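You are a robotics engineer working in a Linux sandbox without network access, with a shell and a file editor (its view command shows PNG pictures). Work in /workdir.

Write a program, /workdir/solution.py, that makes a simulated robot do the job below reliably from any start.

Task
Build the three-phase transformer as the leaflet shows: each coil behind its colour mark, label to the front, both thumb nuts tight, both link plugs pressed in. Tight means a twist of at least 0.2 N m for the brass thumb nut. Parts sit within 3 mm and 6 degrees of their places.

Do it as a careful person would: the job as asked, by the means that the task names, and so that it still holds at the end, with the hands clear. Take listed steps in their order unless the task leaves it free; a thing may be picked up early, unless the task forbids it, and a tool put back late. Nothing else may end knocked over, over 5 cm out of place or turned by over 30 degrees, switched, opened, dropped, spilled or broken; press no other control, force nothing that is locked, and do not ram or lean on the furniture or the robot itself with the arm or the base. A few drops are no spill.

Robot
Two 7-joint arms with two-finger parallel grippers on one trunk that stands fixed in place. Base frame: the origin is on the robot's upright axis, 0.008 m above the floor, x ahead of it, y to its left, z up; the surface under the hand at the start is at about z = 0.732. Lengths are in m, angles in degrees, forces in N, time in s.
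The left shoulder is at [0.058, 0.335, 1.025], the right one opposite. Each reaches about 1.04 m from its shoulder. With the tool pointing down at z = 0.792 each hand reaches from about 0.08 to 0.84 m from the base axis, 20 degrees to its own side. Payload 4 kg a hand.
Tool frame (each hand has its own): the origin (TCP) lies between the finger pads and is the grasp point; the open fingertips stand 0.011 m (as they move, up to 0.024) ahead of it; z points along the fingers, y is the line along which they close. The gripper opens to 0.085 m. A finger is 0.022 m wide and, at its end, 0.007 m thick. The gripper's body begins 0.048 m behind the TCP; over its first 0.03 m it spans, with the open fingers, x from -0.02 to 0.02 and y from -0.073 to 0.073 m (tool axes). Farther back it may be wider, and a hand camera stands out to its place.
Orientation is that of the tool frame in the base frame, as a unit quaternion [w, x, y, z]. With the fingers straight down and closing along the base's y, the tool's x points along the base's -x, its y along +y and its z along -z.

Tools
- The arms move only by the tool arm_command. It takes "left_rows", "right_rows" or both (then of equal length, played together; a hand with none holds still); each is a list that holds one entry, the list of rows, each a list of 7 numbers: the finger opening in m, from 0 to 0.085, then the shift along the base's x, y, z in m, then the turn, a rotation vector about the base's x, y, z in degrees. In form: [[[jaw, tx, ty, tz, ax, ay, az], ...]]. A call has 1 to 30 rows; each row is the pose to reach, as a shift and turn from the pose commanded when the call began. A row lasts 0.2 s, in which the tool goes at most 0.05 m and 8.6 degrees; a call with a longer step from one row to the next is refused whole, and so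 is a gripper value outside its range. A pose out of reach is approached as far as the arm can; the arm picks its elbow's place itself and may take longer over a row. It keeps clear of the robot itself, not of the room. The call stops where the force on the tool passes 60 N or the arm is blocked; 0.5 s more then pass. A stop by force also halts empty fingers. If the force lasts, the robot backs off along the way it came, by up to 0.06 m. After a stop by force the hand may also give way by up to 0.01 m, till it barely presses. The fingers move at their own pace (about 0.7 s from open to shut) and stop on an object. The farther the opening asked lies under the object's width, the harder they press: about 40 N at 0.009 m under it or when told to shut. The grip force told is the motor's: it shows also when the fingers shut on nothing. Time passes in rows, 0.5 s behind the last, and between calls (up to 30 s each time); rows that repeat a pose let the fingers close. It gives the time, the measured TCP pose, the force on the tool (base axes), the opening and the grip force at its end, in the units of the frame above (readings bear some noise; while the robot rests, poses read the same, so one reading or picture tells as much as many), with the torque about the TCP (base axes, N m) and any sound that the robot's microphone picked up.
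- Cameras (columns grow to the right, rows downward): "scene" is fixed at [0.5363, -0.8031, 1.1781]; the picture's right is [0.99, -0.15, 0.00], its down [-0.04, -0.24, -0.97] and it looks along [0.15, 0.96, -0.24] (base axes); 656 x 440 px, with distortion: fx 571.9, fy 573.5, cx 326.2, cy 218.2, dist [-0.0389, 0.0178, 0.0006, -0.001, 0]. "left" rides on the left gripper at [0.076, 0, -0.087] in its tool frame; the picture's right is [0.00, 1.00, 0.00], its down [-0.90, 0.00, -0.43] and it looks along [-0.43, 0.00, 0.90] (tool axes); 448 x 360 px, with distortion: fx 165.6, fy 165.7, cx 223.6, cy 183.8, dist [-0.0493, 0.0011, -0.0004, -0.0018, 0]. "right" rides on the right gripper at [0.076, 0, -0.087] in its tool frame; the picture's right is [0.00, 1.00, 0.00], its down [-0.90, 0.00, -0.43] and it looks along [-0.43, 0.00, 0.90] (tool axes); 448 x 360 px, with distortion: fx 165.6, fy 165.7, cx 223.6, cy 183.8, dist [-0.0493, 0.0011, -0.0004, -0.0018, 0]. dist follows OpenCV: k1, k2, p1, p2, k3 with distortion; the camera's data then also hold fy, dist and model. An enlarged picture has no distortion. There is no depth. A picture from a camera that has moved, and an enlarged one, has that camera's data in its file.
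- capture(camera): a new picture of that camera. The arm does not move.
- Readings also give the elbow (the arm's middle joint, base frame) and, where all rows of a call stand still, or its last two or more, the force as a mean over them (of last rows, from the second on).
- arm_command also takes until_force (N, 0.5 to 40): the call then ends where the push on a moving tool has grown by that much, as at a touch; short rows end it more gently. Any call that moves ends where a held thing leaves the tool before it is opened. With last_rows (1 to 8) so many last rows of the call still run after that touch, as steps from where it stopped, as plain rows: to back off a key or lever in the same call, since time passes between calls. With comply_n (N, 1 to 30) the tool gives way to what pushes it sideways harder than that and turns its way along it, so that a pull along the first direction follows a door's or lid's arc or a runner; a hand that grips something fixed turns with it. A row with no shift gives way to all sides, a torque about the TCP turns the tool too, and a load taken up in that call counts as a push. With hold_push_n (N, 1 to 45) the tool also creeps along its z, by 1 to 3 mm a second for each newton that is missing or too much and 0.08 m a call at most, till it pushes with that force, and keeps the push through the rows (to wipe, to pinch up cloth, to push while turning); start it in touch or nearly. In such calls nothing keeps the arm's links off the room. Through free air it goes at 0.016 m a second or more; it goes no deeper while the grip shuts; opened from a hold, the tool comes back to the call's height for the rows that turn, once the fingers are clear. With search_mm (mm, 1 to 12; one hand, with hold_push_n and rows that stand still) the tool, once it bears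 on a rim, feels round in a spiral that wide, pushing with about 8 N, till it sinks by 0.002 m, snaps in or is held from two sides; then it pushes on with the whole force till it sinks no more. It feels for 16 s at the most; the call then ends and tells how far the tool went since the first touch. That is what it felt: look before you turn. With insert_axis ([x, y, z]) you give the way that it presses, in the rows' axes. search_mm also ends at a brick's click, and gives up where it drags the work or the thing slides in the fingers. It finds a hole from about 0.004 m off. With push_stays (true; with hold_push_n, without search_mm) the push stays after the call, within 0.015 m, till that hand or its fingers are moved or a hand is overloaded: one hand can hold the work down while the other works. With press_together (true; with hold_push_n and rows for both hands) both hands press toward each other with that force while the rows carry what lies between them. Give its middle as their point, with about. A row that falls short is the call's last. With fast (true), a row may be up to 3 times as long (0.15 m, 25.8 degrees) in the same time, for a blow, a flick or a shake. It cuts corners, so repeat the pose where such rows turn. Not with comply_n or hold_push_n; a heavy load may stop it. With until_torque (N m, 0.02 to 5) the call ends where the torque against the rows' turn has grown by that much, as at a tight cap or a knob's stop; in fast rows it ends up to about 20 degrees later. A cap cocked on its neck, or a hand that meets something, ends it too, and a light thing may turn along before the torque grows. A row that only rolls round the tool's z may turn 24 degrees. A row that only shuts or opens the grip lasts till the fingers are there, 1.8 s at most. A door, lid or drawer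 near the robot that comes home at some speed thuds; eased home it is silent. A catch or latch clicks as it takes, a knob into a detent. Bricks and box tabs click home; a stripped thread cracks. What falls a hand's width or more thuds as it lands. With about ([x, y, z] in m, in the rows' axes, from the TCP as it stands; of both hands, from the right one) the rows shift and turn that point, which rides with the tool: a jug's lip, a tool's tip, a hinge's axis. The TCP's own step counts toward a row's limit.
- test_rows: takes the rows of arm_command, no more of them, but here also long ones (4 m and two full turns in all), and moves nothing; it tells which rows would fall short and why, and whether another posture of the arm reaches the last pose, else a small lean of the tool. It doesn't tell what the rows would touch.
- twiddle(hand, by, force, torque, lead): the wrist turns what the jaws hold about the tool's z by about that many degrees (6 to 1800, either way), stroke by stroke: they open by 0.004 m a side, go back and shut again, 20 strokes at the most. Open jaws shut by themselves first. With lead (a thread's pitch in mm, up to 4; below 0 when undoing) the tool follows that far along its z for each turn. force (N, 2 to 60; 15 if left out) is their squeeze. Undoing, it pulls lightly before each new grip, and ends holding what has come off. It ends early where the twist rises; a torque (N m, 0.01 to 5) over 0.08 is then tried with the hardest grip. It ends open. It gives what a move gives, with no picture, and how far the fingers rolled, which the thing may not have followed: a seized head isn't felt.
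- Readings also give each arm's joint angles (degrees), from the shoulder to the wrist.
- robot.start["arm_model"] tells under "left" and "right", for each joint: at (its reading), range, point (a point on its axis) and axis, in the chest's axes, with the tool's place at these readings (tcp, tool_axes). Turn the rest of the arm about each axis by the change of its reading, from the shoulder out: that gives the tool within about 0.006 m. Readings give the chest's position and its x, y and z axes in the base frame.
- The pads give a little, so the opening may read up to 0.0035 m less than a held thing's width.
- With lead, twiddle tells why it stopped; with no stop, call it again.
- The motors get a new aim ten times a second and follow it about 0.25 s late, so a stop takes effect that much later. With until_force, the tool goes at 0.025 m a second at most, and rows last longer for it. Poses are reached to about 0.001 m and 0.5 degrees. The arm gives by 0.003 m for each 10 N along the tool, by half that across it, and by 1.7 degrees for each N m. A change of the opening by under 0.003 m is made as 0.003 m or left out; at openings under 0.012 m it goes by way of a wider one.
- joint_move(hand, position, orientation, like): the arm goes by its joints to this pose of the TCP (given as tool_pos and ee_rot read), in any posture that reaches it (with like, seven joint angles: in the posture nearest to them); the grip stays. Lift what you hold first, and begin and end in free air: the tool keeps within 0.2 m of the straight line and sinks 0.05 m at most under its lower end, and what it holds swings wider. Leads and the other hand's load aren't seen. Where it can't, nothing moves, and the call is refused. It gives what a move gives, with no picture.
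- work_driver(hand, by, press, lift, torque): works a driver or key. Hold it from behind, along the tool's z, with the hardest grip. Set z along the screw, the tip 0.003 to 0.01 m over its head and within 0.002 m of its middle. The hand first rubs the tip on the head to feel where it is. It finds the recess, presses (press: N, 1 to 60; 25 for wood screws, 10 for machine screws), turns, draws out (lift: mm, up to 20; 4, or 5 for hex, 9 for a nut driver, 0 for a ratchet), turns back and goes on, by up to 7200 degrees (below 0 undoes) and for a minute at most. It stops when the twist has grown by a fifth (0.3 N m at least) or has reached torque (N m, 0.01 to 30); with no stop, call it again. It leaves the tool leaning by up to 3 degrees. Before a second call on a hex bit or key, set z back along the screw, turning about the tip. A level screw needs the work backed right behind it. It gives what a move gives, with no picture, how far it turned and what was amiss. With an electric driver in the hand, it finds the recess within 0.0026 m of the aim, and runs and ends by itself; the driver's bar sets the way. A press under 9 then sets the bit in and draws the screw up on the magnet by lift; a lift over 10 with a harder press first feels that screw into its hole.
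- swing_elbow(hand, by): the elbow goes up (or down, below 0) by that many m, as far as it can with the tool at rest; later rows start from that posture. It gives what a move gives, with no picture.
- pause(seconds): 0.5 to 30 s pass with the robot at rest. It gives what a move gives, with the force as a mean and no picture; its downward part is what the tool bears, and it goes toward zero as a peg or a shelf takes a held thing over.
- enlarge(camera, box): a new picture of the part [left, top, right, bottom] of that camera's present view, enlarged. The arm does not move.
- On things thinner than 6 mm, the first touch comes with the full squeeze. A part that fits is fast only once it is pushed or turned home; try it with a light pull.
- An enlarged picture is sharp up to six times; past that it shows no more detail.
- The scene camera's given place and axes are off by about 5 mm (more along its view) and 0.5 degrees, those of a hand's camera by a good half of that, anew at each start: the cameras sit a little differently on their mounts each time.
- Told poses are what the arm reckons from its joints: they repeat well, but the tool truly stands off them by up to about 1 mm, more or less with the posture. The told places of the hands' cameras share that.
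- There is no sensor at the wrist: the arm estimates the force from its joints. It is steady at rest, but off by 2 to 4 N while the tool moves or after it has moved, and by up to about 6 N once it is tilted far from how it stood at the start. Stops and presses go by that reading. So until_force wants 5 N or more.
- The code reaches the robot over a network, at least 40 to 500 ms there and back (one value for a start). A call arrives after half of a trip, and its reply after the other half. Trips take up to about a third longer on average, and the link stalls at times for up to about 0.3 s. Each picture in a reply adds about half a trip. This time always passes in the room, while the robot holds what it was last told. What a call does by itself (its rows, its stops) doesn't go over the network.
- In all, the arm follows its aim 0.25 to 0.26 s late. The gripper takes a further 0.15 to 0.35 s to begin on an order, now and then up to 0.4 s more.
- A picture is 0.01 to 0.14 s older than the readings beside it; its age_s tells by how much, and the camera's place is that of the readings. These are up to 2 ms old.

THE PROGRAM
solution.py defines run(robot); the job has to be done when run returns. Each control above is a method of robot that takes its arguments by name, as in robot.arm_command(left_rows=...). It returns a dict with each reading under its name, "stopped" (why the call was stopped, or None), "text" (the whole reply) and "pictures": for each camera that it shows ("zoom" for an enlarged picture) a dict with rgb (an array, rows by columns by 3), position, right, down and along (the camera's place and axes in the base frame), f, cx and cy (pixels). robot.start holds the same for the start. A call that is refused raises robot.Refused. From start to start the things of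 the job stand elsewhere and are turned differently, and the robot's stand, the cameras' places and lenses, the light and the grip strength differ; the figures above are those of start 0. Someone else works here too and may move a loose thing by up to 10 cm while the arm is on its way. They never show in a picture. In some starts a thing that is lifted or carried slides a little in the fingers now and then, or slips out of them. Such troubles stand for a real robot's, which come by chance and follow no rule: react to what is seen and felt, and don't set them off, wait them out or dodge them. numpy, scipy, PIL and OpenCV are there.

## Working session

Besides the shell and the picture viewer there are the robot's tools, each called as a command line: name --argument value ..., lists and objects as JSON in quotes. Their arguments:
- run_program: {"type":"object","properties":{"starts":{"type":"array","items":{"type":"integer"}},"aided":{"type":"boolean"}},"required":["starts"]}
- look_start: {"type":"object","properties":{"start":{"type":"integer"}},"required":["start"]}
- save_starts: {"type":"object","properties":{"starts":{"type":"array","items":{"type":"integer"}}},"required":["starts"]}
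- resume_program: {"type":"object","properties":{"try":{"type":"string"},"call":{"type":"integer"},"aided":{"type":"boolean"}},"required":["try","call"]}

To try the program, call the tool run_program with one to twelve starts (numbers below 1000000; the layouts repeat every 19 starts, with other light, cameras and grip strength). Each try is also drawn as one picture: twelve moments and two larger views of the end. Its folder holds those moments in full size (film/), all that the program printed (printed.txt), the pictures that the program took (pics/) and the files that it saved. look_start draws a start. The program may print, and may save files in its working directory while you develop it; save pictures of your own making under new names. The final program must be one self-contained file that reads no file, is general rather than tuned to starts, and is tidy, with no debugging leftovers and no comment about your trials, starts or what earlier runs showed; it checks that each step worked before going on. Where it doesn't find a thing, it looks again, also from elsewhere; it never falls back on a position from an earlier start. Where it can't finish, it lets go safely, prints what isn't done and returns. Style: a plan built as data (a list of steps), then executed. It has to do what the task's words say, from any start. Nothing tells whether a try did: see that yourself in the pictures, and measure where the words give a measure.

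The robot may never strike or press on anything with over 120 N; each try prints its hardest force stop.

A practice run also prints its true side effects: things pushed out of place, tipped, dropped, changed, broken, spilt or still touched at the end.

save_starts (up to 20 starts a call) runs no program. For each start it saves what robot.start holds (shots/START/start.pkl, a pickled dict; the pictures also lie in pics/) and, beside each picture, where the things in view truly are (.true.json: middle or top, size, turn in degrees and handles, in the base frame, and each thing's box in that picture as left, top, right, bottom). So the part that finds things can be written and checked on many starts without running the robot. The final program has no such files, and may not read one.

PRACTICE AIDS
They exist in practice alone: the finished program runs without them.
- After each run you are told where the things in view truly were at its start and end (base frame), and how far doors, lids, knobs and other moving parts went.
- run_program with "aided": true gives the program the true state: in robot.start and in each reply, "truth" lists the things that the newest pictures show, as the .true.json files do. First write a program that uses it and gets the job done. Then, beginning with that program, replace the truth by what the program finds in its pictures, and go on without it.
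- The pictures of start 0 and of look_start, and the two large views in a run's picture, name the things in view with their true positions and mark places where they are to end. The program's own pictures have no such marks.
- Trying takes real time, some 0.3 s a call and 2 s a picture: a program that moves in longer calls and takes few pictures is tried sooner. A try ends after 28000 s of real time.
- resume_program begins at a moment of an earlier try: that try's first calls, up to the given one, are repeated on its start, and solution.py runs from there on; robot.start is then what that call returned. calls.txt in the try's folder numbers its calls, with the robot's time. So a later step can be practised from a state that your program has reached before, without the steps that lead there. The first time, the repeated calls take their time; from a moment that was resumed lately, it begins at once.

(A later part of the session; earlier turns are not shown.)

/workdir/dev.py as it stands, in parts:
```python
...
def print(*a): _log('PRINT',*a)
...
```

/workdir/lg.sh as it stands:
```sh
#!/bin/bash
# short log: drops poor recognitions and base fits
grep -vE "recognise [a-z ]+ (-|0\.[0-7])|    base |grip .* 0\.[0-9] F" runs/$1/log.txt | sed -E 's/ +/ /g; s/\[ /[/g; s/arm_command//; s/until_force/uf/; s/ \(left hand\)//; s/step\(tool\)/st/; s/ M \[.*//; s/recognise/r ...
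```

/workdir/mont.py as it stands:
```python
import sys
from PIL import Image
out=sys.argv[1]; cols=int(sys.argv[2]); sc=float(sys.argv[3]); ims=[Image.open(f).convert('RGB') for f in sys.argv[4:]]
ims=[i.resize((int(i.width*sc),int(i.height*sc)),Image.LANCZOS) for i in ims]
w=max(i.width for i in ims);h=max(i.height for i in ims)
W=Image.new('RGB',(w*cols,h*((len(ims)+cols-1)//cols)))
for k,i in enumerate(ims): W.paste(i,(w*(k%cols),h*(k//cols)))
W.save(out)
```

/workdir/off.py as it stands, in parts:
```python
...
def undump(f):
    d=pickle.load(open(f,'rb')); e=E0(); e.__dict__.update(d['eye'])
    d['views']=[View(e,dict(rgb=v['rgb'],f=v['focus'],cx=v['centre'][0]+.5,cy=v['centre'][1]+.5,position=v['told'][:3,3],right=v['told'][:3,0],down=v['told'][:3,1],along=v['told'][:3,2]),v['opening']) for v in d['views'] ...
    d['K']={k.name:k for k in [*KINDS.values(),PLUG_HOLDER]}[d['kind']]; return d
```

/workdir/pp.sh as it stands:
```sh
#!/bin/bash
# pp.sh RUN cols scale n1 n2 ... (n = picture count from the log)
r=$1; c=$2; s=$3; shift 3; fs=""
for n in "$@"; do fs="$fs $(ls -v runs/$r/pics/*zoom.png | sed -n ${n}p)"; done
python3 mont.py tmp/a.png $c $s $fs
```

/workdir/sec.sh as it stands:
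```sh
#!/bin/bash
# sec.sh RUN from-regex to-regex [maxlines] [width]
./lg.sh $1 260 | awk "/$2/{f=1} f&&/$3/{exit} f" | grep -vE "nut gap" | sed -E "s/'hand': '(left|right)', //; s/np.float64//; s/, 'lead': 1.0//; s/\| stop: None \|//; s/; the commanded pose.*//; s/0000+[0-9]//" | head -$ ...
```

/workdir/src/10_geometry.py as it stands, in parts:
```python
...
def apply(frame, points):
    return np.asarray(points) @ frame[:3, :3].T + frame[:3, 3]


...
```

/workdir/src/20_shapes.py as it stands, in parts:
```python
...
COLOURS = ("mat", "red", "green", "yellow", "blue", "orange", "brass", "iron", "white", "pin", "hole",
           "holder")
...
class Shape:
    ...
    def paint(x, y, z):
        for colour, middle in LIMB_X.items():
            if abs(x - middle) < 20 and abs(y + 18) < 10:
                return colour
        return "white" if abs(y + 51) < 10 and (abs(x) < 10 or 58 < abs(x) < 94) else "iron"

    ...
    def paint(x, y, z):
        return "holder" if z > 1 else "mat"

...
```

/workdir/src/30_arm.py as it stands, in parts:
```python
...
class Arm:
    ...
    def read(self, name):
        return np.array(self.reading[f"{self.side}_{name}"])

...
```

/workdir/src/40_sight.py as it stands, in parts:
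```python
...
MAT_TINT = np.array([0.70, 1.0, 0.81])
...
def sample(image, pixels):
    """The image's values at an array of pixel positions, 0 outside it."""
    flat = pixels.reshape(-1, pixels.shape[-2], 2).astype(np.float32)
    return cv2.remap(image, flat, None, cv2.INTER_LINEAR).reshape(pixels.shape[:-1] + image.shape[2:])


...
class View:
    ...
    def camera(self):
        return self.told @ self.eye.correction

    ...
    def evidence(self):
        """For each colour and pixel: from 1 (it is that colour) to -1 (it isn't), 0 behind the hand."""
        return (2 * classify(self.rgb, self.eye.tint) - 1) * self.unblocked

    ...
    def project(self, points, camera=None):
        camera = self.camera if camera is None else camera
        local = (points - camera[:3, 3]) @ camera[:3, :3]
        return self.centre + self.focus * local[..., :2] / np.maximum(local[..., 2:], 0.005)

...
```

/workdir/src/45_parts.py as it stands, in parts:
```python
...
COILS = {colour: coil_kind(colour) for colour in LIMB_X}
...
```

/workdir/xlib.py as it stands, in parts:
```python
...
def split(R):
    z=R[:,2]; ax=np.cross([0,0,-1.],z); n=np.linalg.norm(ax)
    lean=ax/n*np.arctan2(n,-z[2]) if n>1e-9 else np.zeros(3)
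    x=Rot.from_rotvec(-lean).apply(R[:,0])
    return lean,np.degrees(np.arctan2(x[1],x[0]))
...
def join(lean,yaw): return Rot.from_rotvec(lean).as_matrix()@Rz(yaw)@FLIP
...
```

View /workdir/tmp/a.png

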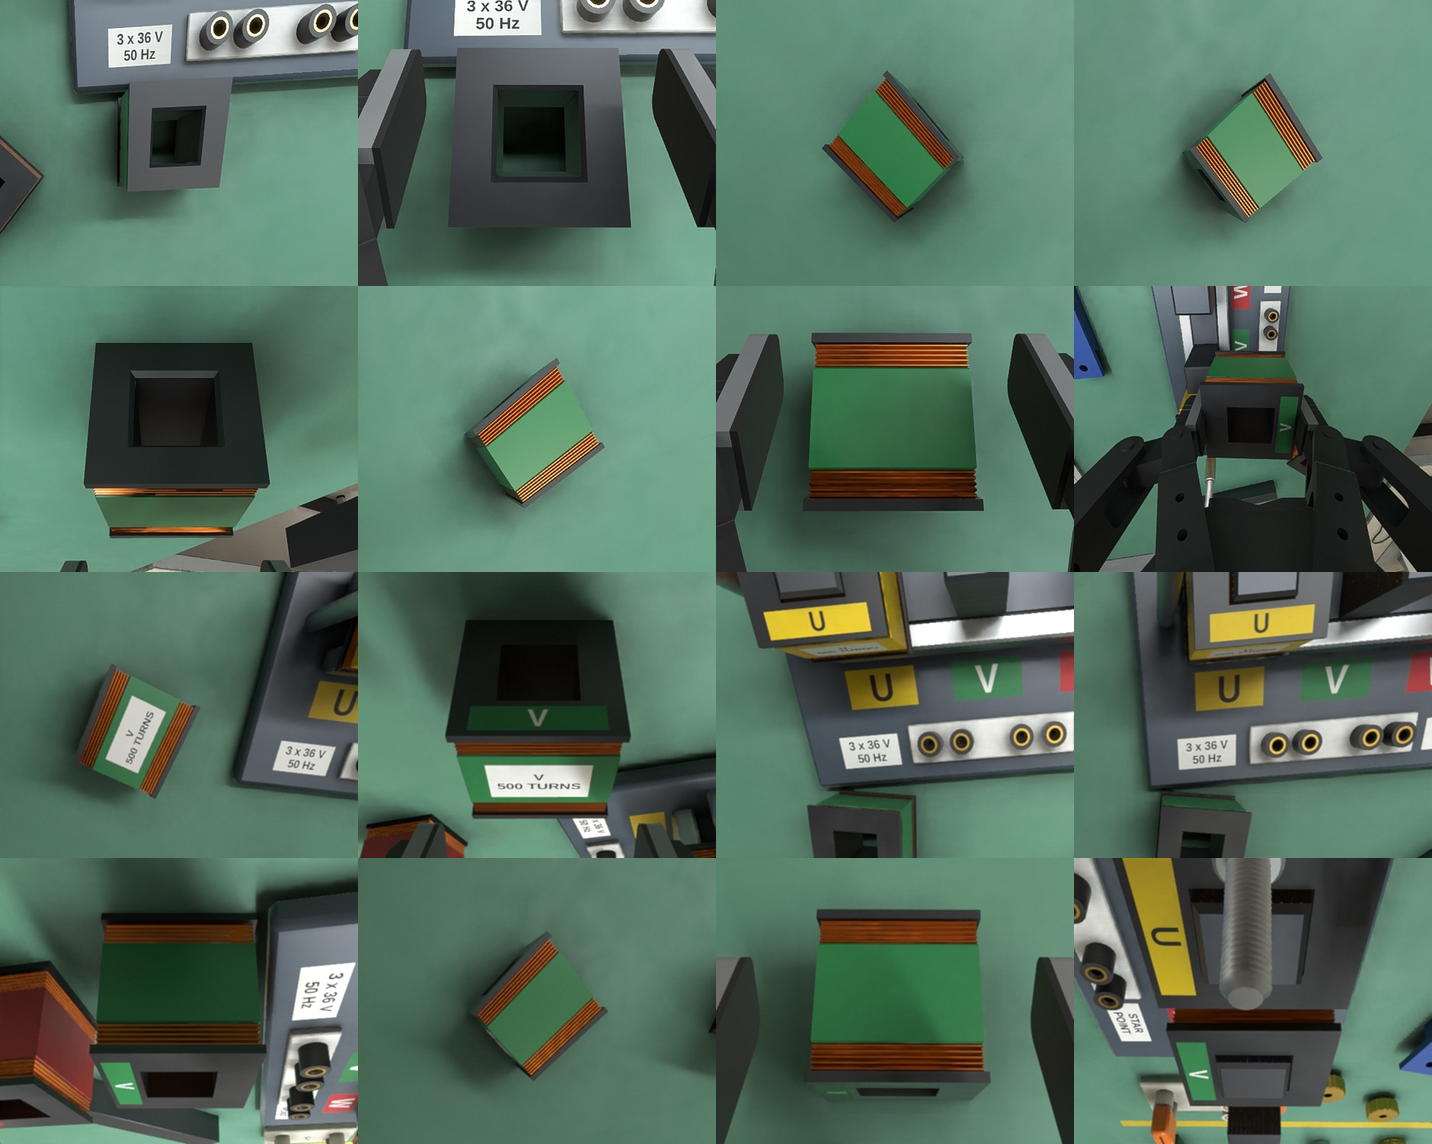

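```bash
cd /workdir && ./sec.sh 016_start10 "press the left" "take the hands" 200 150 | grep -vE "rec plug [01]\.[0-3]|uf'|grip" | awk '!/rec plug/ || !seen[$1]++' | head -64
```

```text
[410 p144 t1350] ===== press the left plug in
[414 p146 t1358] rec plug 1.56 col 0.94 err [-8.9 2.5 2.5] dyaw 179 tilt 108/70
[414 p146 t1358] leg left via [462.5 154.4 756.3] tilt 90 tips [-0. 0.8 28.3] w 0.031 | pick lean 35 roll 27 tipped 0 | put lean 30 roll 68 6.9s
[416 p147 t1379] fol plug 1.44 col 0.96 st [0.6 0.7 -0.8 -0.1 -0.1 0.4] err [-8.9 1.6 2.1] dyaw 180 tilt 86/70
[424 p149 t1395] fol plug 1.34 col 0.78 st [1. 0.3 -1.5 0.2 -2.1 0.2] err [-5.1 -7.9 4.1] dyaw -180 tilt 92/66
[432 p151 t1411] rec plug 1.63 col 0.95 err [1.5 0.5 0.1] dyaw -180 tilt 90/90
[432 p151 t1411] leg left last tips [0. -4. 20.] w 0.031 | pick lean 52 roll 73 tipped 0 | put lean 38 roll -173 5.7s
[434 p152 t1430] fol plug 1.74 col 0.94 st [0.2 0.5 -1.1 -0. 0.2 -0.2] err [1.4 -0.3 1. ] dyaw -180 tilt 90/90
[439 p152 t1442]  {} | stop: row 9: the held thing left the tool | [494.7 146.6 836. ] F [-3.5, -2.0, 0.0]
[439 p152 t1442] PRINT Could not press the left plug in: a move ended early (stopped in row 9: the held thing left the tool
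[445 p154 t1451] rec plug 1.67 col 0.97 err [1.2 0.5 0.3] dyaw -178 tilt 90/90
[445 p154 t1451] leg left last tips [0. -1.7 24. ] w 0.031 | pick lean 30 roll 36 tipped 0 | put lean 60 roll -173 6.0s
[447 p155 t1470] fol plug 1.78 col 0.99 st [-0. 1.1 -1.2 -0.6 -0.1 1.2] err [0.8 -0.7 1.4] dyaw -180 tilt 90/90
[455 p157 t1489] fol plug 1.56 col 0.76 st [-0.3 0.1 0.8 0.1 -1. -0.1] err [-0.5 -1.1 -0.7] dyaw -180 tilt 1/0
[459 p160 t1492] fol plug 1.59 col 0.77 st [-0.1 -0. 0.1 0. -0.1 -0.1] err [-0.4 -1.2 -0.3] dyaw -180 tilt 1/0
[462 p161 t1496] sink 8 gap 11.2 [0.8 -0.5 0.1]
[465 p163 t1498] fol plug 1.61 col 0.78 st [-0.1 0. -0. 0.1 0.3 -0. ] err [0.4 -0.4 0.2] dyaw -180 tilt 0/3
[469 p166 t1501] fol plug 1.57 col 0.78 st [-0.1 -0.1 0.1 0.1 -0.3 0.1] err [0.7 -0.2 0. ] dyaw 180 tilt 0/3
[473 p169 t1504] fol plug 1.59 col 0.77 st [0.3 0. -0.3 -0.1 0.1 0.1] err [0.2 -1.1 -0.1] dyaw -180 tilt 0/3
[476 p170 t1508] sink 8 gap 8.5 [-0.5 -3.3 2.1]
[479 p172 t1510] fol plug 1.64 col 0.76 st [0.4 0.1 -0.3 0.1 3.1 0.1] err [0.3 -0.8 -0.4] dyaw -180 tilt 3/4
[483 p175 t1514] fol plug 1.58 col 0.76 st [0. -0. -0. 0. 0.4 0. ] err [-0.4 -0.7 -0.4] dyaw -180 tilt 1/1
[487 p178 t1516] fol plug 1.57 col 0.76 st [0.1 0. -0.1 -0. 1. 0. ] err [0. -1. -0.2] dyaw -180 tilt 1/0
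[490 p179 t1521] sink 8 gap 11.0 [1. -1.4 1.7]
[490 p179 t1521] PRINT Could not press the left plug in: the link plug doesn't go down to its seat
[495 p181 t1532] fol plug 1.73 col 0.90 st [-0.5 -0. 0.6 0.1 -1.4 -0.1] err [0.4 -0.9 -0.3] dyaw -180 tilt 89/89
[503 p183 t1547] rec plug 1.63 col 0.96 err [0.7 0.6 0.9] dyaw 2 tilt 90/90
[503 p183 t1547] leg left last tips [-0. 1.7 24. ] w 0.031 | pick lean 30 roll 39 tipped 0 | put lean 60 roll -173 6.4s
[505 p184 t1567] fol plug 1.72 col 1.00 st [-0.2 1.2 -1.1 -0.5 -0.2 1.2] err [0.4 -0.7 1.3] dyaw 0 tilt 90/90
[513 p186 t1585] fol plug 1.59 col 0.76 st [-0.3 0.1 0.5 -0. -1.6 0. ] err [-0.4 -0.1 0.1] dyaw 0 tilt 2/0
[517 p189 t1588] fol plug 1.59 col 0.77 st [-0.2 -0. 0.3 0.2 0.7 -0.2] err [0.4 -0.5 -0.7] dyaw 0 tilt 1/1
[520 p190 t1593] sink 8 gap 10.5 [0. -1.9 1.2]
[523 p192 t1594] fol plug 1.63 col 0.78 st [0.1 0.1 -0.3 -0.5 0.2 -0.1] err [0.5 -0.8 0.2] dyaw 1 tilt 1/4
[527 p195 t1598] fol plug 1.61 col 0.76 st [0.4 -0. -0.2 0.1 3. -0. ] err [-0.5 -0.8 -0.3] dyaw 0 tilt 3/3
[531 p198 t1600] fol plug 1.54 col 0.75 st [0. -0. 0. 0. 0.6 0.1] err [-0.7 -1.1 -0.4] dyaw 0 tilt 0/0
[535 p201 t1604] fol plug 1.57 col 0.75 st [-0. -0. -0. 0. -0.1 0.1] err [-0. -0.1 -0.5] dyaw -0 tilt 1/1
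[538 p202 t1608] sink 8 gap 10.9 [0.4 -1. 0. ]
[541 p204 t1610] fol plug 1.66 col 0.76 st [-0.1 0. 0.1 -0.2 -0.7 -0.1] err [0.4 -1. -0.5] dyaw 1 tilt 1/0
[545 p207 t1613] fol plug 1.55 col 0.75 st [0.3 -0. -0.3 0.1 1.1 0. ] err [-0.7 -1. -0.5] dyaw 0 tilt 1/0
[548 p208 t1618] sink 8 gap 11.1 [1.1 -0.7 0.1]
[548 p208 t1618] PRINT Could not press the left plug in: the link plug doesn't go down to its seat
[553 p210 t1629] fol plug 1.67 col 0.90 st [-0.7 -0. 0.7 0.2 -3. 0.1] err [0.5 -0.8 -0.2] dyaw 0 tilt 87/90
[561 p212 t1643] rec plug 1.61 col 0.96 err [1.1 1. 0.1] dyaw 1 tilt 90/90
[561 p212 t1643] leg left via [479.5 150.3 756.3] tilt 90 tips [0. -4. 23.] w 0.031 | pick lean 0 roll 38 tipped 0 | put lean 0 roll -53 6.5s
[563 p213 t1663] fol plug 1.66 col 0.94 st [-0. 0.5 -0.7 -0. 0.1 1.2] err [1.2 0.5 0.8] dyaw 0 tilt 90/90
[570 p215 t1677] fol plug 1.72 col 0.82 st [-0.1 0.1 -0. 0.2 0.9 -0. ] err [1.1 -0.2 0.5] dyaw 0 tilt 91/90
[578 p217 t1691] rec plug 1.58 col 0.95 err [1.3 0.5 0.2] dyaw 179 tilt 90/90
[578 p217 t1691] leg left last tips [0. -3.5 19.5] w 0.031 | pick lean 45 roll -56 tipped 0 | put lean 45 roll -173 5.6s
[580 p218 t1709] fol plug 1.81 col 0.97 st [0.2 -0. -0.5 1.5 -0.4 -1.3] err [1.3 0.6 0.7] dyaw -179 tilt 90/90
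[588 p220 t1725] fol plug 1.58 col 0.74 st [-0.4 0.2 -0.9 -0.2 0.1 0. ] err [0.2 0.2 0.6] dyaw 180 tilt 0/0
[592 p223 t1728] fol plug 1.46 col 0.75 st [-0.5 -0.1 0.6 0.1 -0.1 -0. ] err [0.9 0. 0.4] dyaw 180 tilt 0/0
[595 p224 t1733] sink 8 gap 8.5 [-0.1 -1.6 0.4]
[596 p224 t1735] sink 40 gap -0.5 [-12.4 3.8 34.3]
[599 p225 t1739] fol plug 1.72 col 0.91 st [0.9 -0. -1.1 0.4 4.3 0.3] err [0.4 -0.7 0.4] dyaw 180 tilt 2/2
[599 p225 t1739] sits True [0.8 -0.4 1.2 -1.9 -0.2 -0.4]
[599 p225 t1739] ===== press the right plug in
[604 p227 t1750] rec plug 0.81 col 0.32 err [36.1 -125.4 -1.4] dyaw 174 tilt 173/0
[608 p229 t1759] rec plug 0.91 col 0.55 err [-45.8 -173.7 1.3] dyaw -1 tilt 88/0
[625 p237 t1797] survey
[630 p239 t1808] rec plug 0.87 col 0.36 err [36.1 -125.7 -2.2] dyaw -7 tilt 175/0
[634 p241 t1816] rec plug 1.57 col 0.75 err [0.5 0.1 0.7] dyaw 0 tilt 0/0
[634 p241 t1816] leg left last tips [-0. -0. 13.] w 0.031 | pick lean 0 roll 25 tipped 0 | put lean 0 roll -168 1.2s
[636 p242 t1824] fol plug 1.78 col 0.90 st [0.1 0. 0.1 0.1 0.3 0.3] err [0.6 0. 0.7] dyaw 0 tilt 0/0
[644 p244 t1842] fol plug 1.68 col 0.75 st [0.5 0.1 -0.4 0.2 -0.6 0. ] err [0.3 1. 1.2] dyaw 0 tilt 1/0
```

```bash
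cd /workdir && grep mount runs/016_start*/log.txt | cut -c1-150; ./sec.sh 016_start10 "put the right" "tighten the left" 40 150 | grep -vE "rec nut [01]\.[0-3]|uf'|grip"
```

```text
runs/016_start0/log.txt:[25 p12 t42] mount left [-4.66, -0.67, 2.28, 0.09, -0.16, -0.13] base [705.7 368.1 732.6] -77.8 0.07
runs/016_start10/log.txt:[26 p12 t46] mount left [1.81, -4.26, -2.12, 0.11, -0.17, -0.08] base [682.7  75.  749.8] -103.7 0.15
runs/016_start10/log.txt:[256 p93 t578] mount right [-0.44, 0.26, -4.77, 0.07, -0.26, 0.08] base [681.6  74.9 749. ] -103.9 0.1
runs/016_start11/log.txt:[25 p12 t44] mount left [0.9, -0.74, 4.1, 0.09, -0.07, -0.46] base [572.5 398.9 732.8] -78.0 0.13
runs/016_start14/log.txt:[25 p12 t42] mount left [-0.77, -3.54, 2.6, 0.04, 0.13, 0.15] base [684.5 381.5 731.6] -80.5 0.06
runs/016_start16/log.txt:[25 p12 t46] mount left [-0.58, 5.05, 5.19, -0.17, -0.04, -0.12] base [560.4 431.9 733.6] -79.3 0.07
runs/016_start17/log.txt:[26 p12 t47] mount left [-5.31, 1.24, 5.69, 0.09, 0.24, 0.0] base [684.9 127.7 747.8] -100.6 0.08
[324 p117 t928] ===== put the right nut on its stud
[328 p119 t934] rec nut 1.60 col 0.97 err [1.4 0. -0.4] dyaw 144 tilt 0/0
[328 p119 t934] leg right last tips [4.3 2.5 4.5] w 0.026 | pick lean 0 roll -27 tipped 0 | put lean 0 roll 79 14.7s
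[331 p120 t965] fol nut 1.79 col 1.00 st [-1.6 -0. 0.9 -0.1 0.6 0. ] err [-0.2 0.2 -1.3] dyaw 144 tilt 1/0
[335 p120 t976]  {} | stop: row 9 (right hand): the held thing left the tool | [718.2 -100.1 836.9] F [0.1, 0.5, -0.8]
[335 p120 t976] PRINT Could not put the right nut on its stud: a move ended early (stopped in row 9 (right hand): the held thing left the tool
[343 p122 t992] rec nut 1.49 col 0.86 err [1.7 -37.2 -6.1] dyaw 37 tilt 0/0
[343 p122 t992] rec nut 0.99 col 0.50 err [-48.2 -87.3 -13.5] dyaw 165 tilt 118/0
[343 p122 t992] leg left last tips [-2.3 4. 12.4] w 0.026 | pick lean 23 roll 11 tipped 0 | put lean 22 roll -74 14.0s
[345 p123 t1025] fol nut 1.83 col 0.97 st [-0.3 0.5 -0.4 0.1 -0.1 0. ] err [1. -37.4 -5.8] dyaw 37 tilt 0/0
[352 p125 t1041] fol nut 1.65 col 0.95 st [-0.3 0.1 -0.5 -0.2 0.4 -0.1] err [0.7 0.4 -5.7] dyaw 35 tilt 0/180
[356 p128 t1046] fol nut 1.67 col 0.94 st [0.2 0. -0.2 -0.1 0.1 -0.1] err [0.5 0.1 -5.5] dyaw 35 tilt 0/180
[359 p129 t1052] sink 8 gap -5.0 [0.9 2.5 2.5]
[362 p130 t1055] fol nut 1.63 col 0.91 st [-0.8 0. 0.7 -0.5 2.1 -0.3] err [0.6 0. -6.3] dyaw 35 tilt 2/178
[362 p130 t1055] sits True [0.3 -0.3 -4.5 2.2 -2. -119.9]
[362 p130 t1055] ===== run the right nut down
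[365 p131 t1067] fol nut 1.24 col 0.53 st [-0.8 -0.2 0.2 -1.3 -0.8 0. ] err [-0.4 -0.4 -6.4] dyaw -101 tilt 2/178
[365 p131 t1067] sits True [0.9 -1. -4.7 -1.4 -1.2 103.7]
[367 p132 t1070] fol nut 1.30 col 0.58 st [-0.2 -0.6 1. -0. 0.1 -0. ] err [-0.9 -0.2 -6.4] dyaw -101 tilt 0/180
[367 p132 t1070] sits True [0.6 -1.5 -5.6 -0. 0. 103.7]
[370 p132 t1076] ===== tighten the right nut
[372 p133 t1079] fol nut 1.20 col 0.49 st [0.1 0.3 0.1 -0.2 0.2 0. ] err [-0.6 -0.5 -6.5] dyaw -101 tilt 0/180
[372 p133 t1079] sits True [0.7 -1.2 -5.7 -0. -0.2 103.7]
[374 p134 t1082] fol nut 1.34 col 0.61 st [0.1 -0.1 -0.3 -0.2 0.5 1.1] err [-0.5 -0.3 -6.2] dyaw -102 tilt 1/180
[374 p134 t1082] sits True [0.6 -1.1 -5.5 0.4 -0.3 102.7]
[376 p134 t1145] twiddle {'by': 720, 'torque': 0.4}  {'fingers rolled': 700.0, 'strokes': 7} [677.6 -24.2 905.2] F [0.2, -1.3, -0.2]
[377 p135 t1145] fol nut 1.60 col 0.87 st [-0.2 -0.2 -1.1 0.4 0.5 -0. ] err [-0.2 -0.2 -6.1] dyaw -83 tilt 1/180
[377 p135 t1145] sits True [0.5 -0.8 -6.3 -0.7 -0.4 103.7]
[379 p135 t1234] twiddle {'by': 720, 'torque': 0.4} | stop: the twist at the wrist rose to the torque asked for | {'fingers rolled': 367.0, 'strokes':
[379 p135 t1234] TEXT ['fingers rolled: 367.0', 'strokes: 9', 'stopped: the twist at the wrist rose to the torque asked for']
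[380 p136 t1234] fol nut 1.43 col 0.70 st [-0.5 -0.4 0.3 -0.2 0.3 0. ] err [-0.7 -0. -6.4] dyaw 37 tilt 0/180
[380 p136 t1234] sits True [0.3 -1.4 -7.6 0.1 -0.3 103.7]
```

```bash
cd /workdir && for s in 10 11 16; do echo == $s; awk '/press the left/{f=1} f' runs/016_start$s/log.txt | grep -E "leg .* last|sink|PRINT|sits|snap" | sed -E 's/ +/ /g; s/tips.*put/put/; s/arm_command.*snap.*/SNAP/' | cut -c1-110 | tail -22; done; ./pp.sh 016_start10 4 0.8 159 160 162 168 171 177 222 225
```

```text
== 10
[439 p152 t1442] PRINT Could not press the left link plug in: a move ended early (stopped in row 9 (left hand)
[445 p154 t1451] leg left last put lean 60 roll -173 6.0s
[462 p161 t1496] sink 8 gap 11.2 [ 0.8 -0.5 0.1]
[476 p170 t1508] sink 8 gap 8.5 [-0.5 -3.3 2.1]
[490 p179 t1521] sink 8 gap 11.0 [ 1. -1.4 1.7]
[490 p179 t1521] PRINT Could not press the left link plug in: the link plug doesn't go down to its seat
[503 p183 t1547] leg left last put lean 60 roll -173 6.4s
[520 p190 t1593] sink 8 gap 10.5 [ 0. -1.9 1.2]
[538 p202 t1608] sink 8 gap 10.9 [ 0.4 -1. 0. ]
[548 p208 t1618] sink 8 gap 11.1 [ 1.1 -0.7 0.1]
[548 p208 t1618] PRINT Could not press the left link plug in: the link plug doesn't go down to its seat
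[578 p217 t1691] leg left last put lean 45 roll -173 5.6s
[595 p224 t1733] sink 8 gap 8.5 [-0.1 -1.6 0.4]
[596 p224 t1735] SNAP
[596 p224 t1735] sink 40 gap -0.5 [-12.4 3.8 34.3]
[599 p225 t1739] sits True [ 0.8 -0.4 1.2 -1.9 -0.2 -0.4]
[634 p241 t1816] leg left last put lean 0 roll -168 1.2s
[651 p248 t1850] sink 8 gap 5.2 [ 0.6 -0.3 -0.1]
[652 p248 t1852] SNAP
[652 p248 t1852] sink 40 gap 0.4 [-14.8 7.9 33.3]
[655 p249 t1856] sits True [ 0.4 -0.2 0.6 -0.3 0.4 179.7]
[658 p249 t1865] PRINT The transformer is built.
== 11
[336 p135 t1099] leg left last put lean 30 roll -178 3.1s
[354 p142 t1143] sink 8 gap 5.7 [ 1.7 0.7 -1.3]
[355 p142 t1145] SNAP
[355 p142 t1145] sink 40 gap -1.3 [-0.7 -1.7 1.2]
[358 p143 t1149] sits True [ 0.5 -0.7 0.7 -0.6 0.1 0.2]
[415 p171 t1293] PRINT Could not press the right link plug in: no loose link plug is in sight
[461 p193 t1407] leg left last put lean 15 roll -171 0.9s
[478 p200 t1444] sink 8 gap 5.7 [ 0.7 0.8 -5.7]
[479 p200 t1446] SNAP
[479 p200 t1446] sink 40 gap -0.2 [-4.1 -0.5 3.8]
[482 p201 t1450] sits True [ 0. -0.7 0.8 0.2 1. 179.9]
[485 p201 t1457] PRINT The transformer is built.
== 16
[301 p122 t1058] leg left last put lean 15 roll 176 1.7s
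[318 p129 t1108] sink 8 gap 9.9 [-2.7 1.7 0.3]
[328 p135 t1118] sink 8 gap 9.5 [-1.4 1.6 -0.9]
[338 p141 t1129] sink 8 gap 9.2 [-1.9 0.8 -0.2]
[338 p141 t1129] PRINT Could not press the left link plug in: the link plug doesn't go down to its seat
[368 p150 t1200] leg left last put lean 30 roll 176 3.1s
[386 p157 t1245] sink 8 gap 8.9 [-1.3 1.3 2. ]
[396 p163 t1256] sink 8 gap 8.2 [-1.9 2.3 0.8]
[397 p163 t1259] sink 40 gap 1.4 [-2.1 0.1 -0.9]
[402 p166 t1265] PRINT Could not press the left link plug in: the link plug has slid too far in the fingers
[416 p170 t1296] leg left last put lean 30 roll 176 3.0s
[434 p177 t1340] sink 8 gap 8.1 [-1.9 2. 2.7]
[435 p177 t1343] SNAP
[435 p177 t1343] sink 40 gap -0.9 [-2.4 1.3 3.8]
[438 p178 t1346] sits True [-0.1 -0.4 1.2 -2.1 0.1 -0.1]
[443 p180 t1357] leg left last put lean 0 roll -177 0.7s
[464 p190 t1397] sink 8 gap 5.4 [-1.9 -0.9 -0.9]
[465 p190 t1399] SNAP
[465 p190 t1399] sink 40 gap 0.2 [-2.5 1.4 5.7]
[468 p191 t1403] sits True [-0.3 0. 0.8 -0.9 -0.2 -0. ]
[471 p191 t1410] PRINT The transformer is built.
```

View /workdir/tmp/a.png

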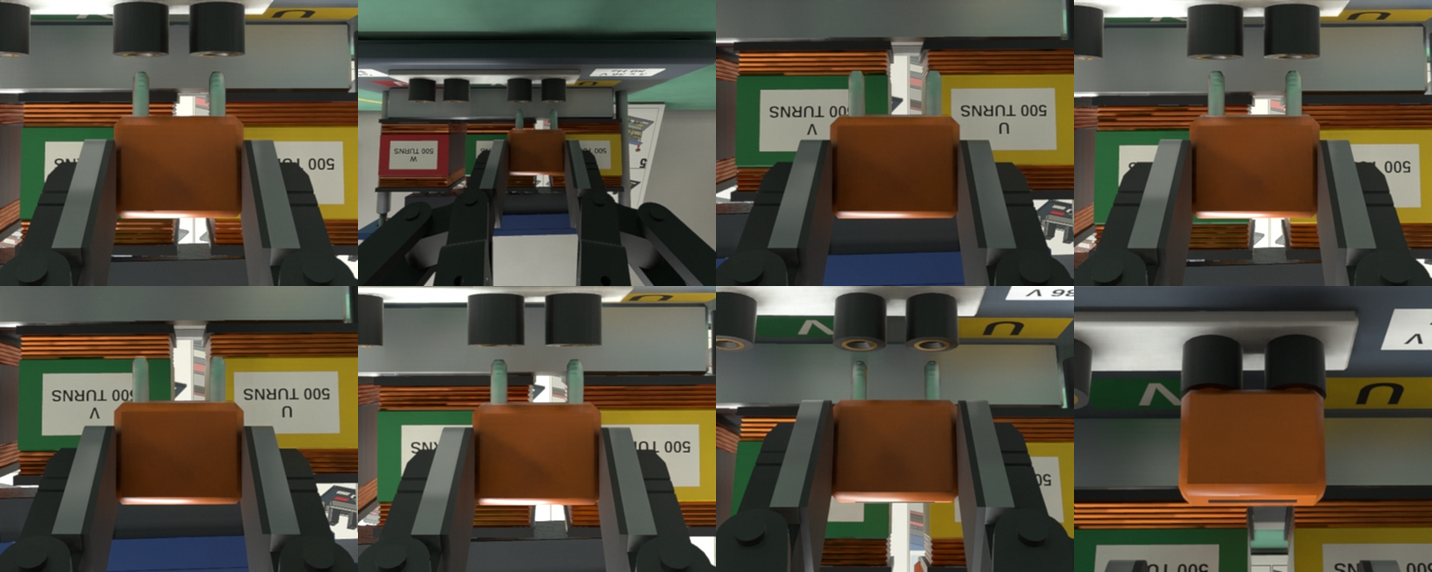

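```bash
cd /workdir && cat off.py br.py && cat > t9.py <<'EOF'
exec(open('off.py').read())
import glob
for pat in ['016_start17/rec_0101*','016_start17/fol_0119*','016_start17/rec_0053*','016_start17/rec_0242*','016_start10/rec_0123*','016_start10/fol_0154*','014_start2/rec_0052*','014_start2/rec_0074*','014_start2/rec_0029*']:
    f=sorted(glob.glob('runs/'+pat))[0]
    d=undump(f); d,views=(d,d['views']) if isinstance(d,dict) else (d[1],d[0]) if isinstance(d[0],list) else d
    k=COILS[d['kind'].split()[0]]; fr=d['result'][0]; sh=k.shape; v=views[0]
    P=apply(fr,sh.cells); N=sh.normals@fr[:3,:3].T; r=v.camera[:3,3]-P; vis=(N*r).sum(1)/norm(N,axis=1)/norm(r,axis=1)>0.4
    img=cv2.GaussianBlur(v.rgb.astype(np.float32),(0,0),.8)*np.float32(MAT_TINT/v.eye.tint/255); hsv=cv2.cvtColor(img,cv2.COLOR_RGB2HSV)
    m=v.evidence[0]>.8; print(pat,'mat',np.round(np.median(hsv[m],0),2).tolist())
    for c in np.unique(sh.paint[vis]):
        px=v.project(P[vis&(sh.paint==c)]); h=sample(hsv,px)
        print('   ',COLOURS[c],len(px),f'{sample(v.evidence[c],px).mean():.2f}',' '.join('%s %.2f-%.2f'%(n,*np.percentile(h[:,i],[20,80])) for i,n in enumerate('hsv')))
EOF
python3 t9.py
```

```text
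import glob,pickle,time
exec(''.join(open(f).read()+'\n\n' for f in sorted(glob.glob('src/[0-6]*.py'))))
from PIL import Image
np.set_printoptions(precision=2,suppress=True,linewidth=200)
class E0: pass
def load(f):
    D=pickle.load(open(f,'rb')); e=E0(); e.correction=np.eye(4); e.balance=None
    ms=[inv(d['tool'])@camera_pose(d['pic']) for d in D]; st=np.array([step_between(ms[0],m) for m in ms]); e.mount=nudged(ms[0],st.mean(0)); e.sd=st.std(0)
    V=[View(e,d['pic'],d['opening']) for d in D]
    for v,d in zip(V,D): v.tag=d['tag']
    T=list({(t['name'],tuple(t['centre'])):t for d in D for t in d['truth']}.values())
    return e,V,T
def tp(t): return pose([*t['centre'][:2],t['foot_top_z'][0]])@turn('z',t['yaw'])
def mmdeg(s): return np.r_[s[:3]*1e3,np.degrees(s[3:])]
def overlay(v,items,sc=1.0,blockers=()):
    im=cv2.resize(v.rgb,None,fx=sc,fy=sc,interpolation=cv2.INTER_CUBIC)
    for shape,f in items:
        eye=v.camera[:3,3]; P=apply(f,shape.outline(apply(inv(f),eye))[:,:3]); P=P[~hidden(eye,P,placed(f,shape.solids),-0.00025)&~hidden(eye,P,v.hand+list(blockers))]
        for q in v.project(P):
            if abs(q).max()<2000: cv2.circle(im,tuple(int(round(w*16)) for w in (q+.5)*sc-.5),13,(255,0,255),-1,cv2.LINE_AA,4)
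    return im
def sheet(ims,cols,name='tmp/a.png',sc=1):
    ims=[cv2.resize(i,None,fx=sc,fy=sc,interpolation=cv2.INTER_AREA) for i in ims]
    while len(ims)%cols: ims.append(ims[0]*0)
    Image.fromarray(np.vstack([np.hstack(ims[i:i+cols]) for i in range(0,len(ims),cols)])).save(name)
KINDS={'iron yoke':IRON_YOKE,'clamp bar':CLAMP_BAR,'brass thumb nut':THUMB_NUT,'link plug':LINK_PLUG}|{c+' coil':COILS[c] for c in LIMB_X}
def ready(f):
    e,V,T=load(f); b=tp([t for t in T if t['name']=='transformer base'][0]); e.tint=mat_tint([v.rgb for v in V[:6]])
    return e,V,T,fit_mount([v for v in V if v.tag=='base'],e,b,[])
def undump(f):
    d=pickle.load(open(f,'rb')); e=E0(); e.__dict__.update(d['eye'])
    d['views']=[View(e,dict(rgb=v['rgb'],f=v['focus'],cx=v['centre'][0]+.5,cy=v['centre'][1]+.5,position=v['told'][:3,3],right=v['told'][:3,0],down=v['told'][:3,1],along=v['told'][:3,2]),v['opening']) for v in d['views']]
    d['K']={k.name:k for k in [*KINDS.values(),PLUG_HOLDER]}[d['kind']]; return d
# benchmark of recognise on dumps: br.py kindword [runglob]
from bf import *
import re
def one(f):
    d=undump(f)
    if not re.search(sys.argv[1],d['kind']): return
    t0=time.time(); F,q=recognise(d['views'],d['K'],d['spot'],d['level'],d['blockers'])
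    return f.rsplit('_',1)[0],d['kind'],err(d,d['result'][0]),d['result'][1],err(d,F) if 'holder' not in d['kind'] else (F[:3,3]*1e3-[0,0,d['level']*1e3],tilt(F)),q,colour_fit(d['views'],d['K'].shape,F),time.time()-t0
if __name__=='__main__':
    fs=sorted(glob.glob(f"runs/{sys.argv[2] if len(sys.argv)>2 else '*'}/rec_*.pkl"))
    R=[r for r in mp.Pool(2).map(one,fs,1) if r]
    np.set_printoptions(precision=1)
    for key,G in itertools.groupby(R,key=lambda r:r[:2]):
        G=list(G); good=[r for r in G if norm(r[4][0])<3.5 and abs(r[4][1])<6]; bad=[r for r in G if not any(r is g for g in good)]
        s=lambda L:'-' if not L else (lambda r:f'{r[5]:.2f} c{r[6]:.2f} {r[4][0]} {r[4][1]:.0f}')(max(L,key=lambda r:r[5]))
        if good or max(r[5] for r in bad)>.85: print(key[0][5:].replace('start','').replace('rec_',''),key[1][:6],len(good),s(good),'| bad',len(bad),s(bad))
    print('t',np.mean([r[-1] for r in R]))
016_start17/rec_0101* mat [142.17999267578125, 0.3100000023841858, 0.550000011920929]
    green 176 0.64 h 133.81-135.14 s 0.56-0.60 v 0.47-0.49
    orange 64 1.00 h 20.38-22.82 s 0.82-0.89 v 0.39-0.44
    iron 32 1.00 h 77.25-139.71 s 0.02-0.03 v 0.20-0.26
016_start17/fol_0119* mat [142.41000366210938, 0.3100000023841858, 0.550000011920929]
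    green 35 -0.93 h 83.04-148.01 s 0.24-0.49 v 0.13-0.17
    orange 32 0.32 h 21.90-29.25 s 0.28-0.73 v 0.23-0.39
    iron 248 0.62 h 40.13-145.83 s 0.15-0.22 v 0.12-0.17
016_start17/rec_0053* mat [143.00999450683594, 0.3100000023841858, 0.5199999809265137]
    green 24 0.72 h 134.56-135.17 s 0.52-0.55 v 0.53-0.56
    iron 232 0.69 h 112.99-144.21 s 0.02-0.26 v 0.16-0.32
016_start17/rec_0242* mat [143.22999572753906, 0.3100000023841858, 0.5799999833106995]
    green 176 0.64 h 134.18-135.69 s 0.56-0.61 v 0.50-0.52
    orange 64 1.00 h 19.73-23.30 s 0.80-0.89 v 0.31-0.43
    iron 32 1.00 h 95.27-169.46 s 0.02-0.03 v 0.22-0.26
016_start10/rec_0123* mat [142.88999938964844, 0.3199999928474426, 0.44999998807907104]
    green 106 0.13 h 53.90-135.76 s 0.56-0.64 v 0.23-0.42
    orange 64 1.00 h 22.21-23.95 s 0.88-0.91 v 0.25-0.30
    iron 32 1.00 h 105.11-139.37 s 0.02-0.04 v 0.16-0.19
    white 70 1.00 h 62.91-68.32 s 0.06-0.07 v 0.79-0.82
016_start10/fol_0154* mat [139.57000732421875, 0.28999999165534973, 0.4099999964237213]
    green 106 0.40 h 89.97-134.41 s 0.55-0.66 v 0.19-0.25
    orange 64 1.00 h 23.89-26.40 s 0.85-0.97 v 0.17-0.28
    iron 93 0.64 h 61.30-137.59 s 0.04-0.32 v 0.12-0.28
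    white 70 -1.00 h 133.06-134.37 s 0.57-0.62 v 0.20-0.24
014_start2/rec_0052* mat [141.80999755859375, 0.3100000023841858, 0.5]
    green 24 0.67 h 133.19-134.39 s 0.55-0.56 v 0.47-0.48
    iron 232 0.64 h 73.99-127.96 s 0.03-0.28 v 0.14-0.25
014_start2/rec_0074* mat [141.25999450683594, 0.3100000023841858, 0.5099999904632568]
    red 24 0.82 h 0.31-13.18 s 0.64-0.71 v 0.63-0.65
    iron 232 0.72 h 44.71-99.98 s 0.04-0.31 v 0.13-0.23
014_start2/rec_0029* mat [141.38999938964844, 0.3100000023841858, 0.4699999988079071]
    yellow 24 1.00 h 51.26-51.78 s 0.78-0.81 v 0.80-0.81
    iron 232 0.52 h 55.08-112.24 s 0.03-0.29 v 0.15-0.25
```

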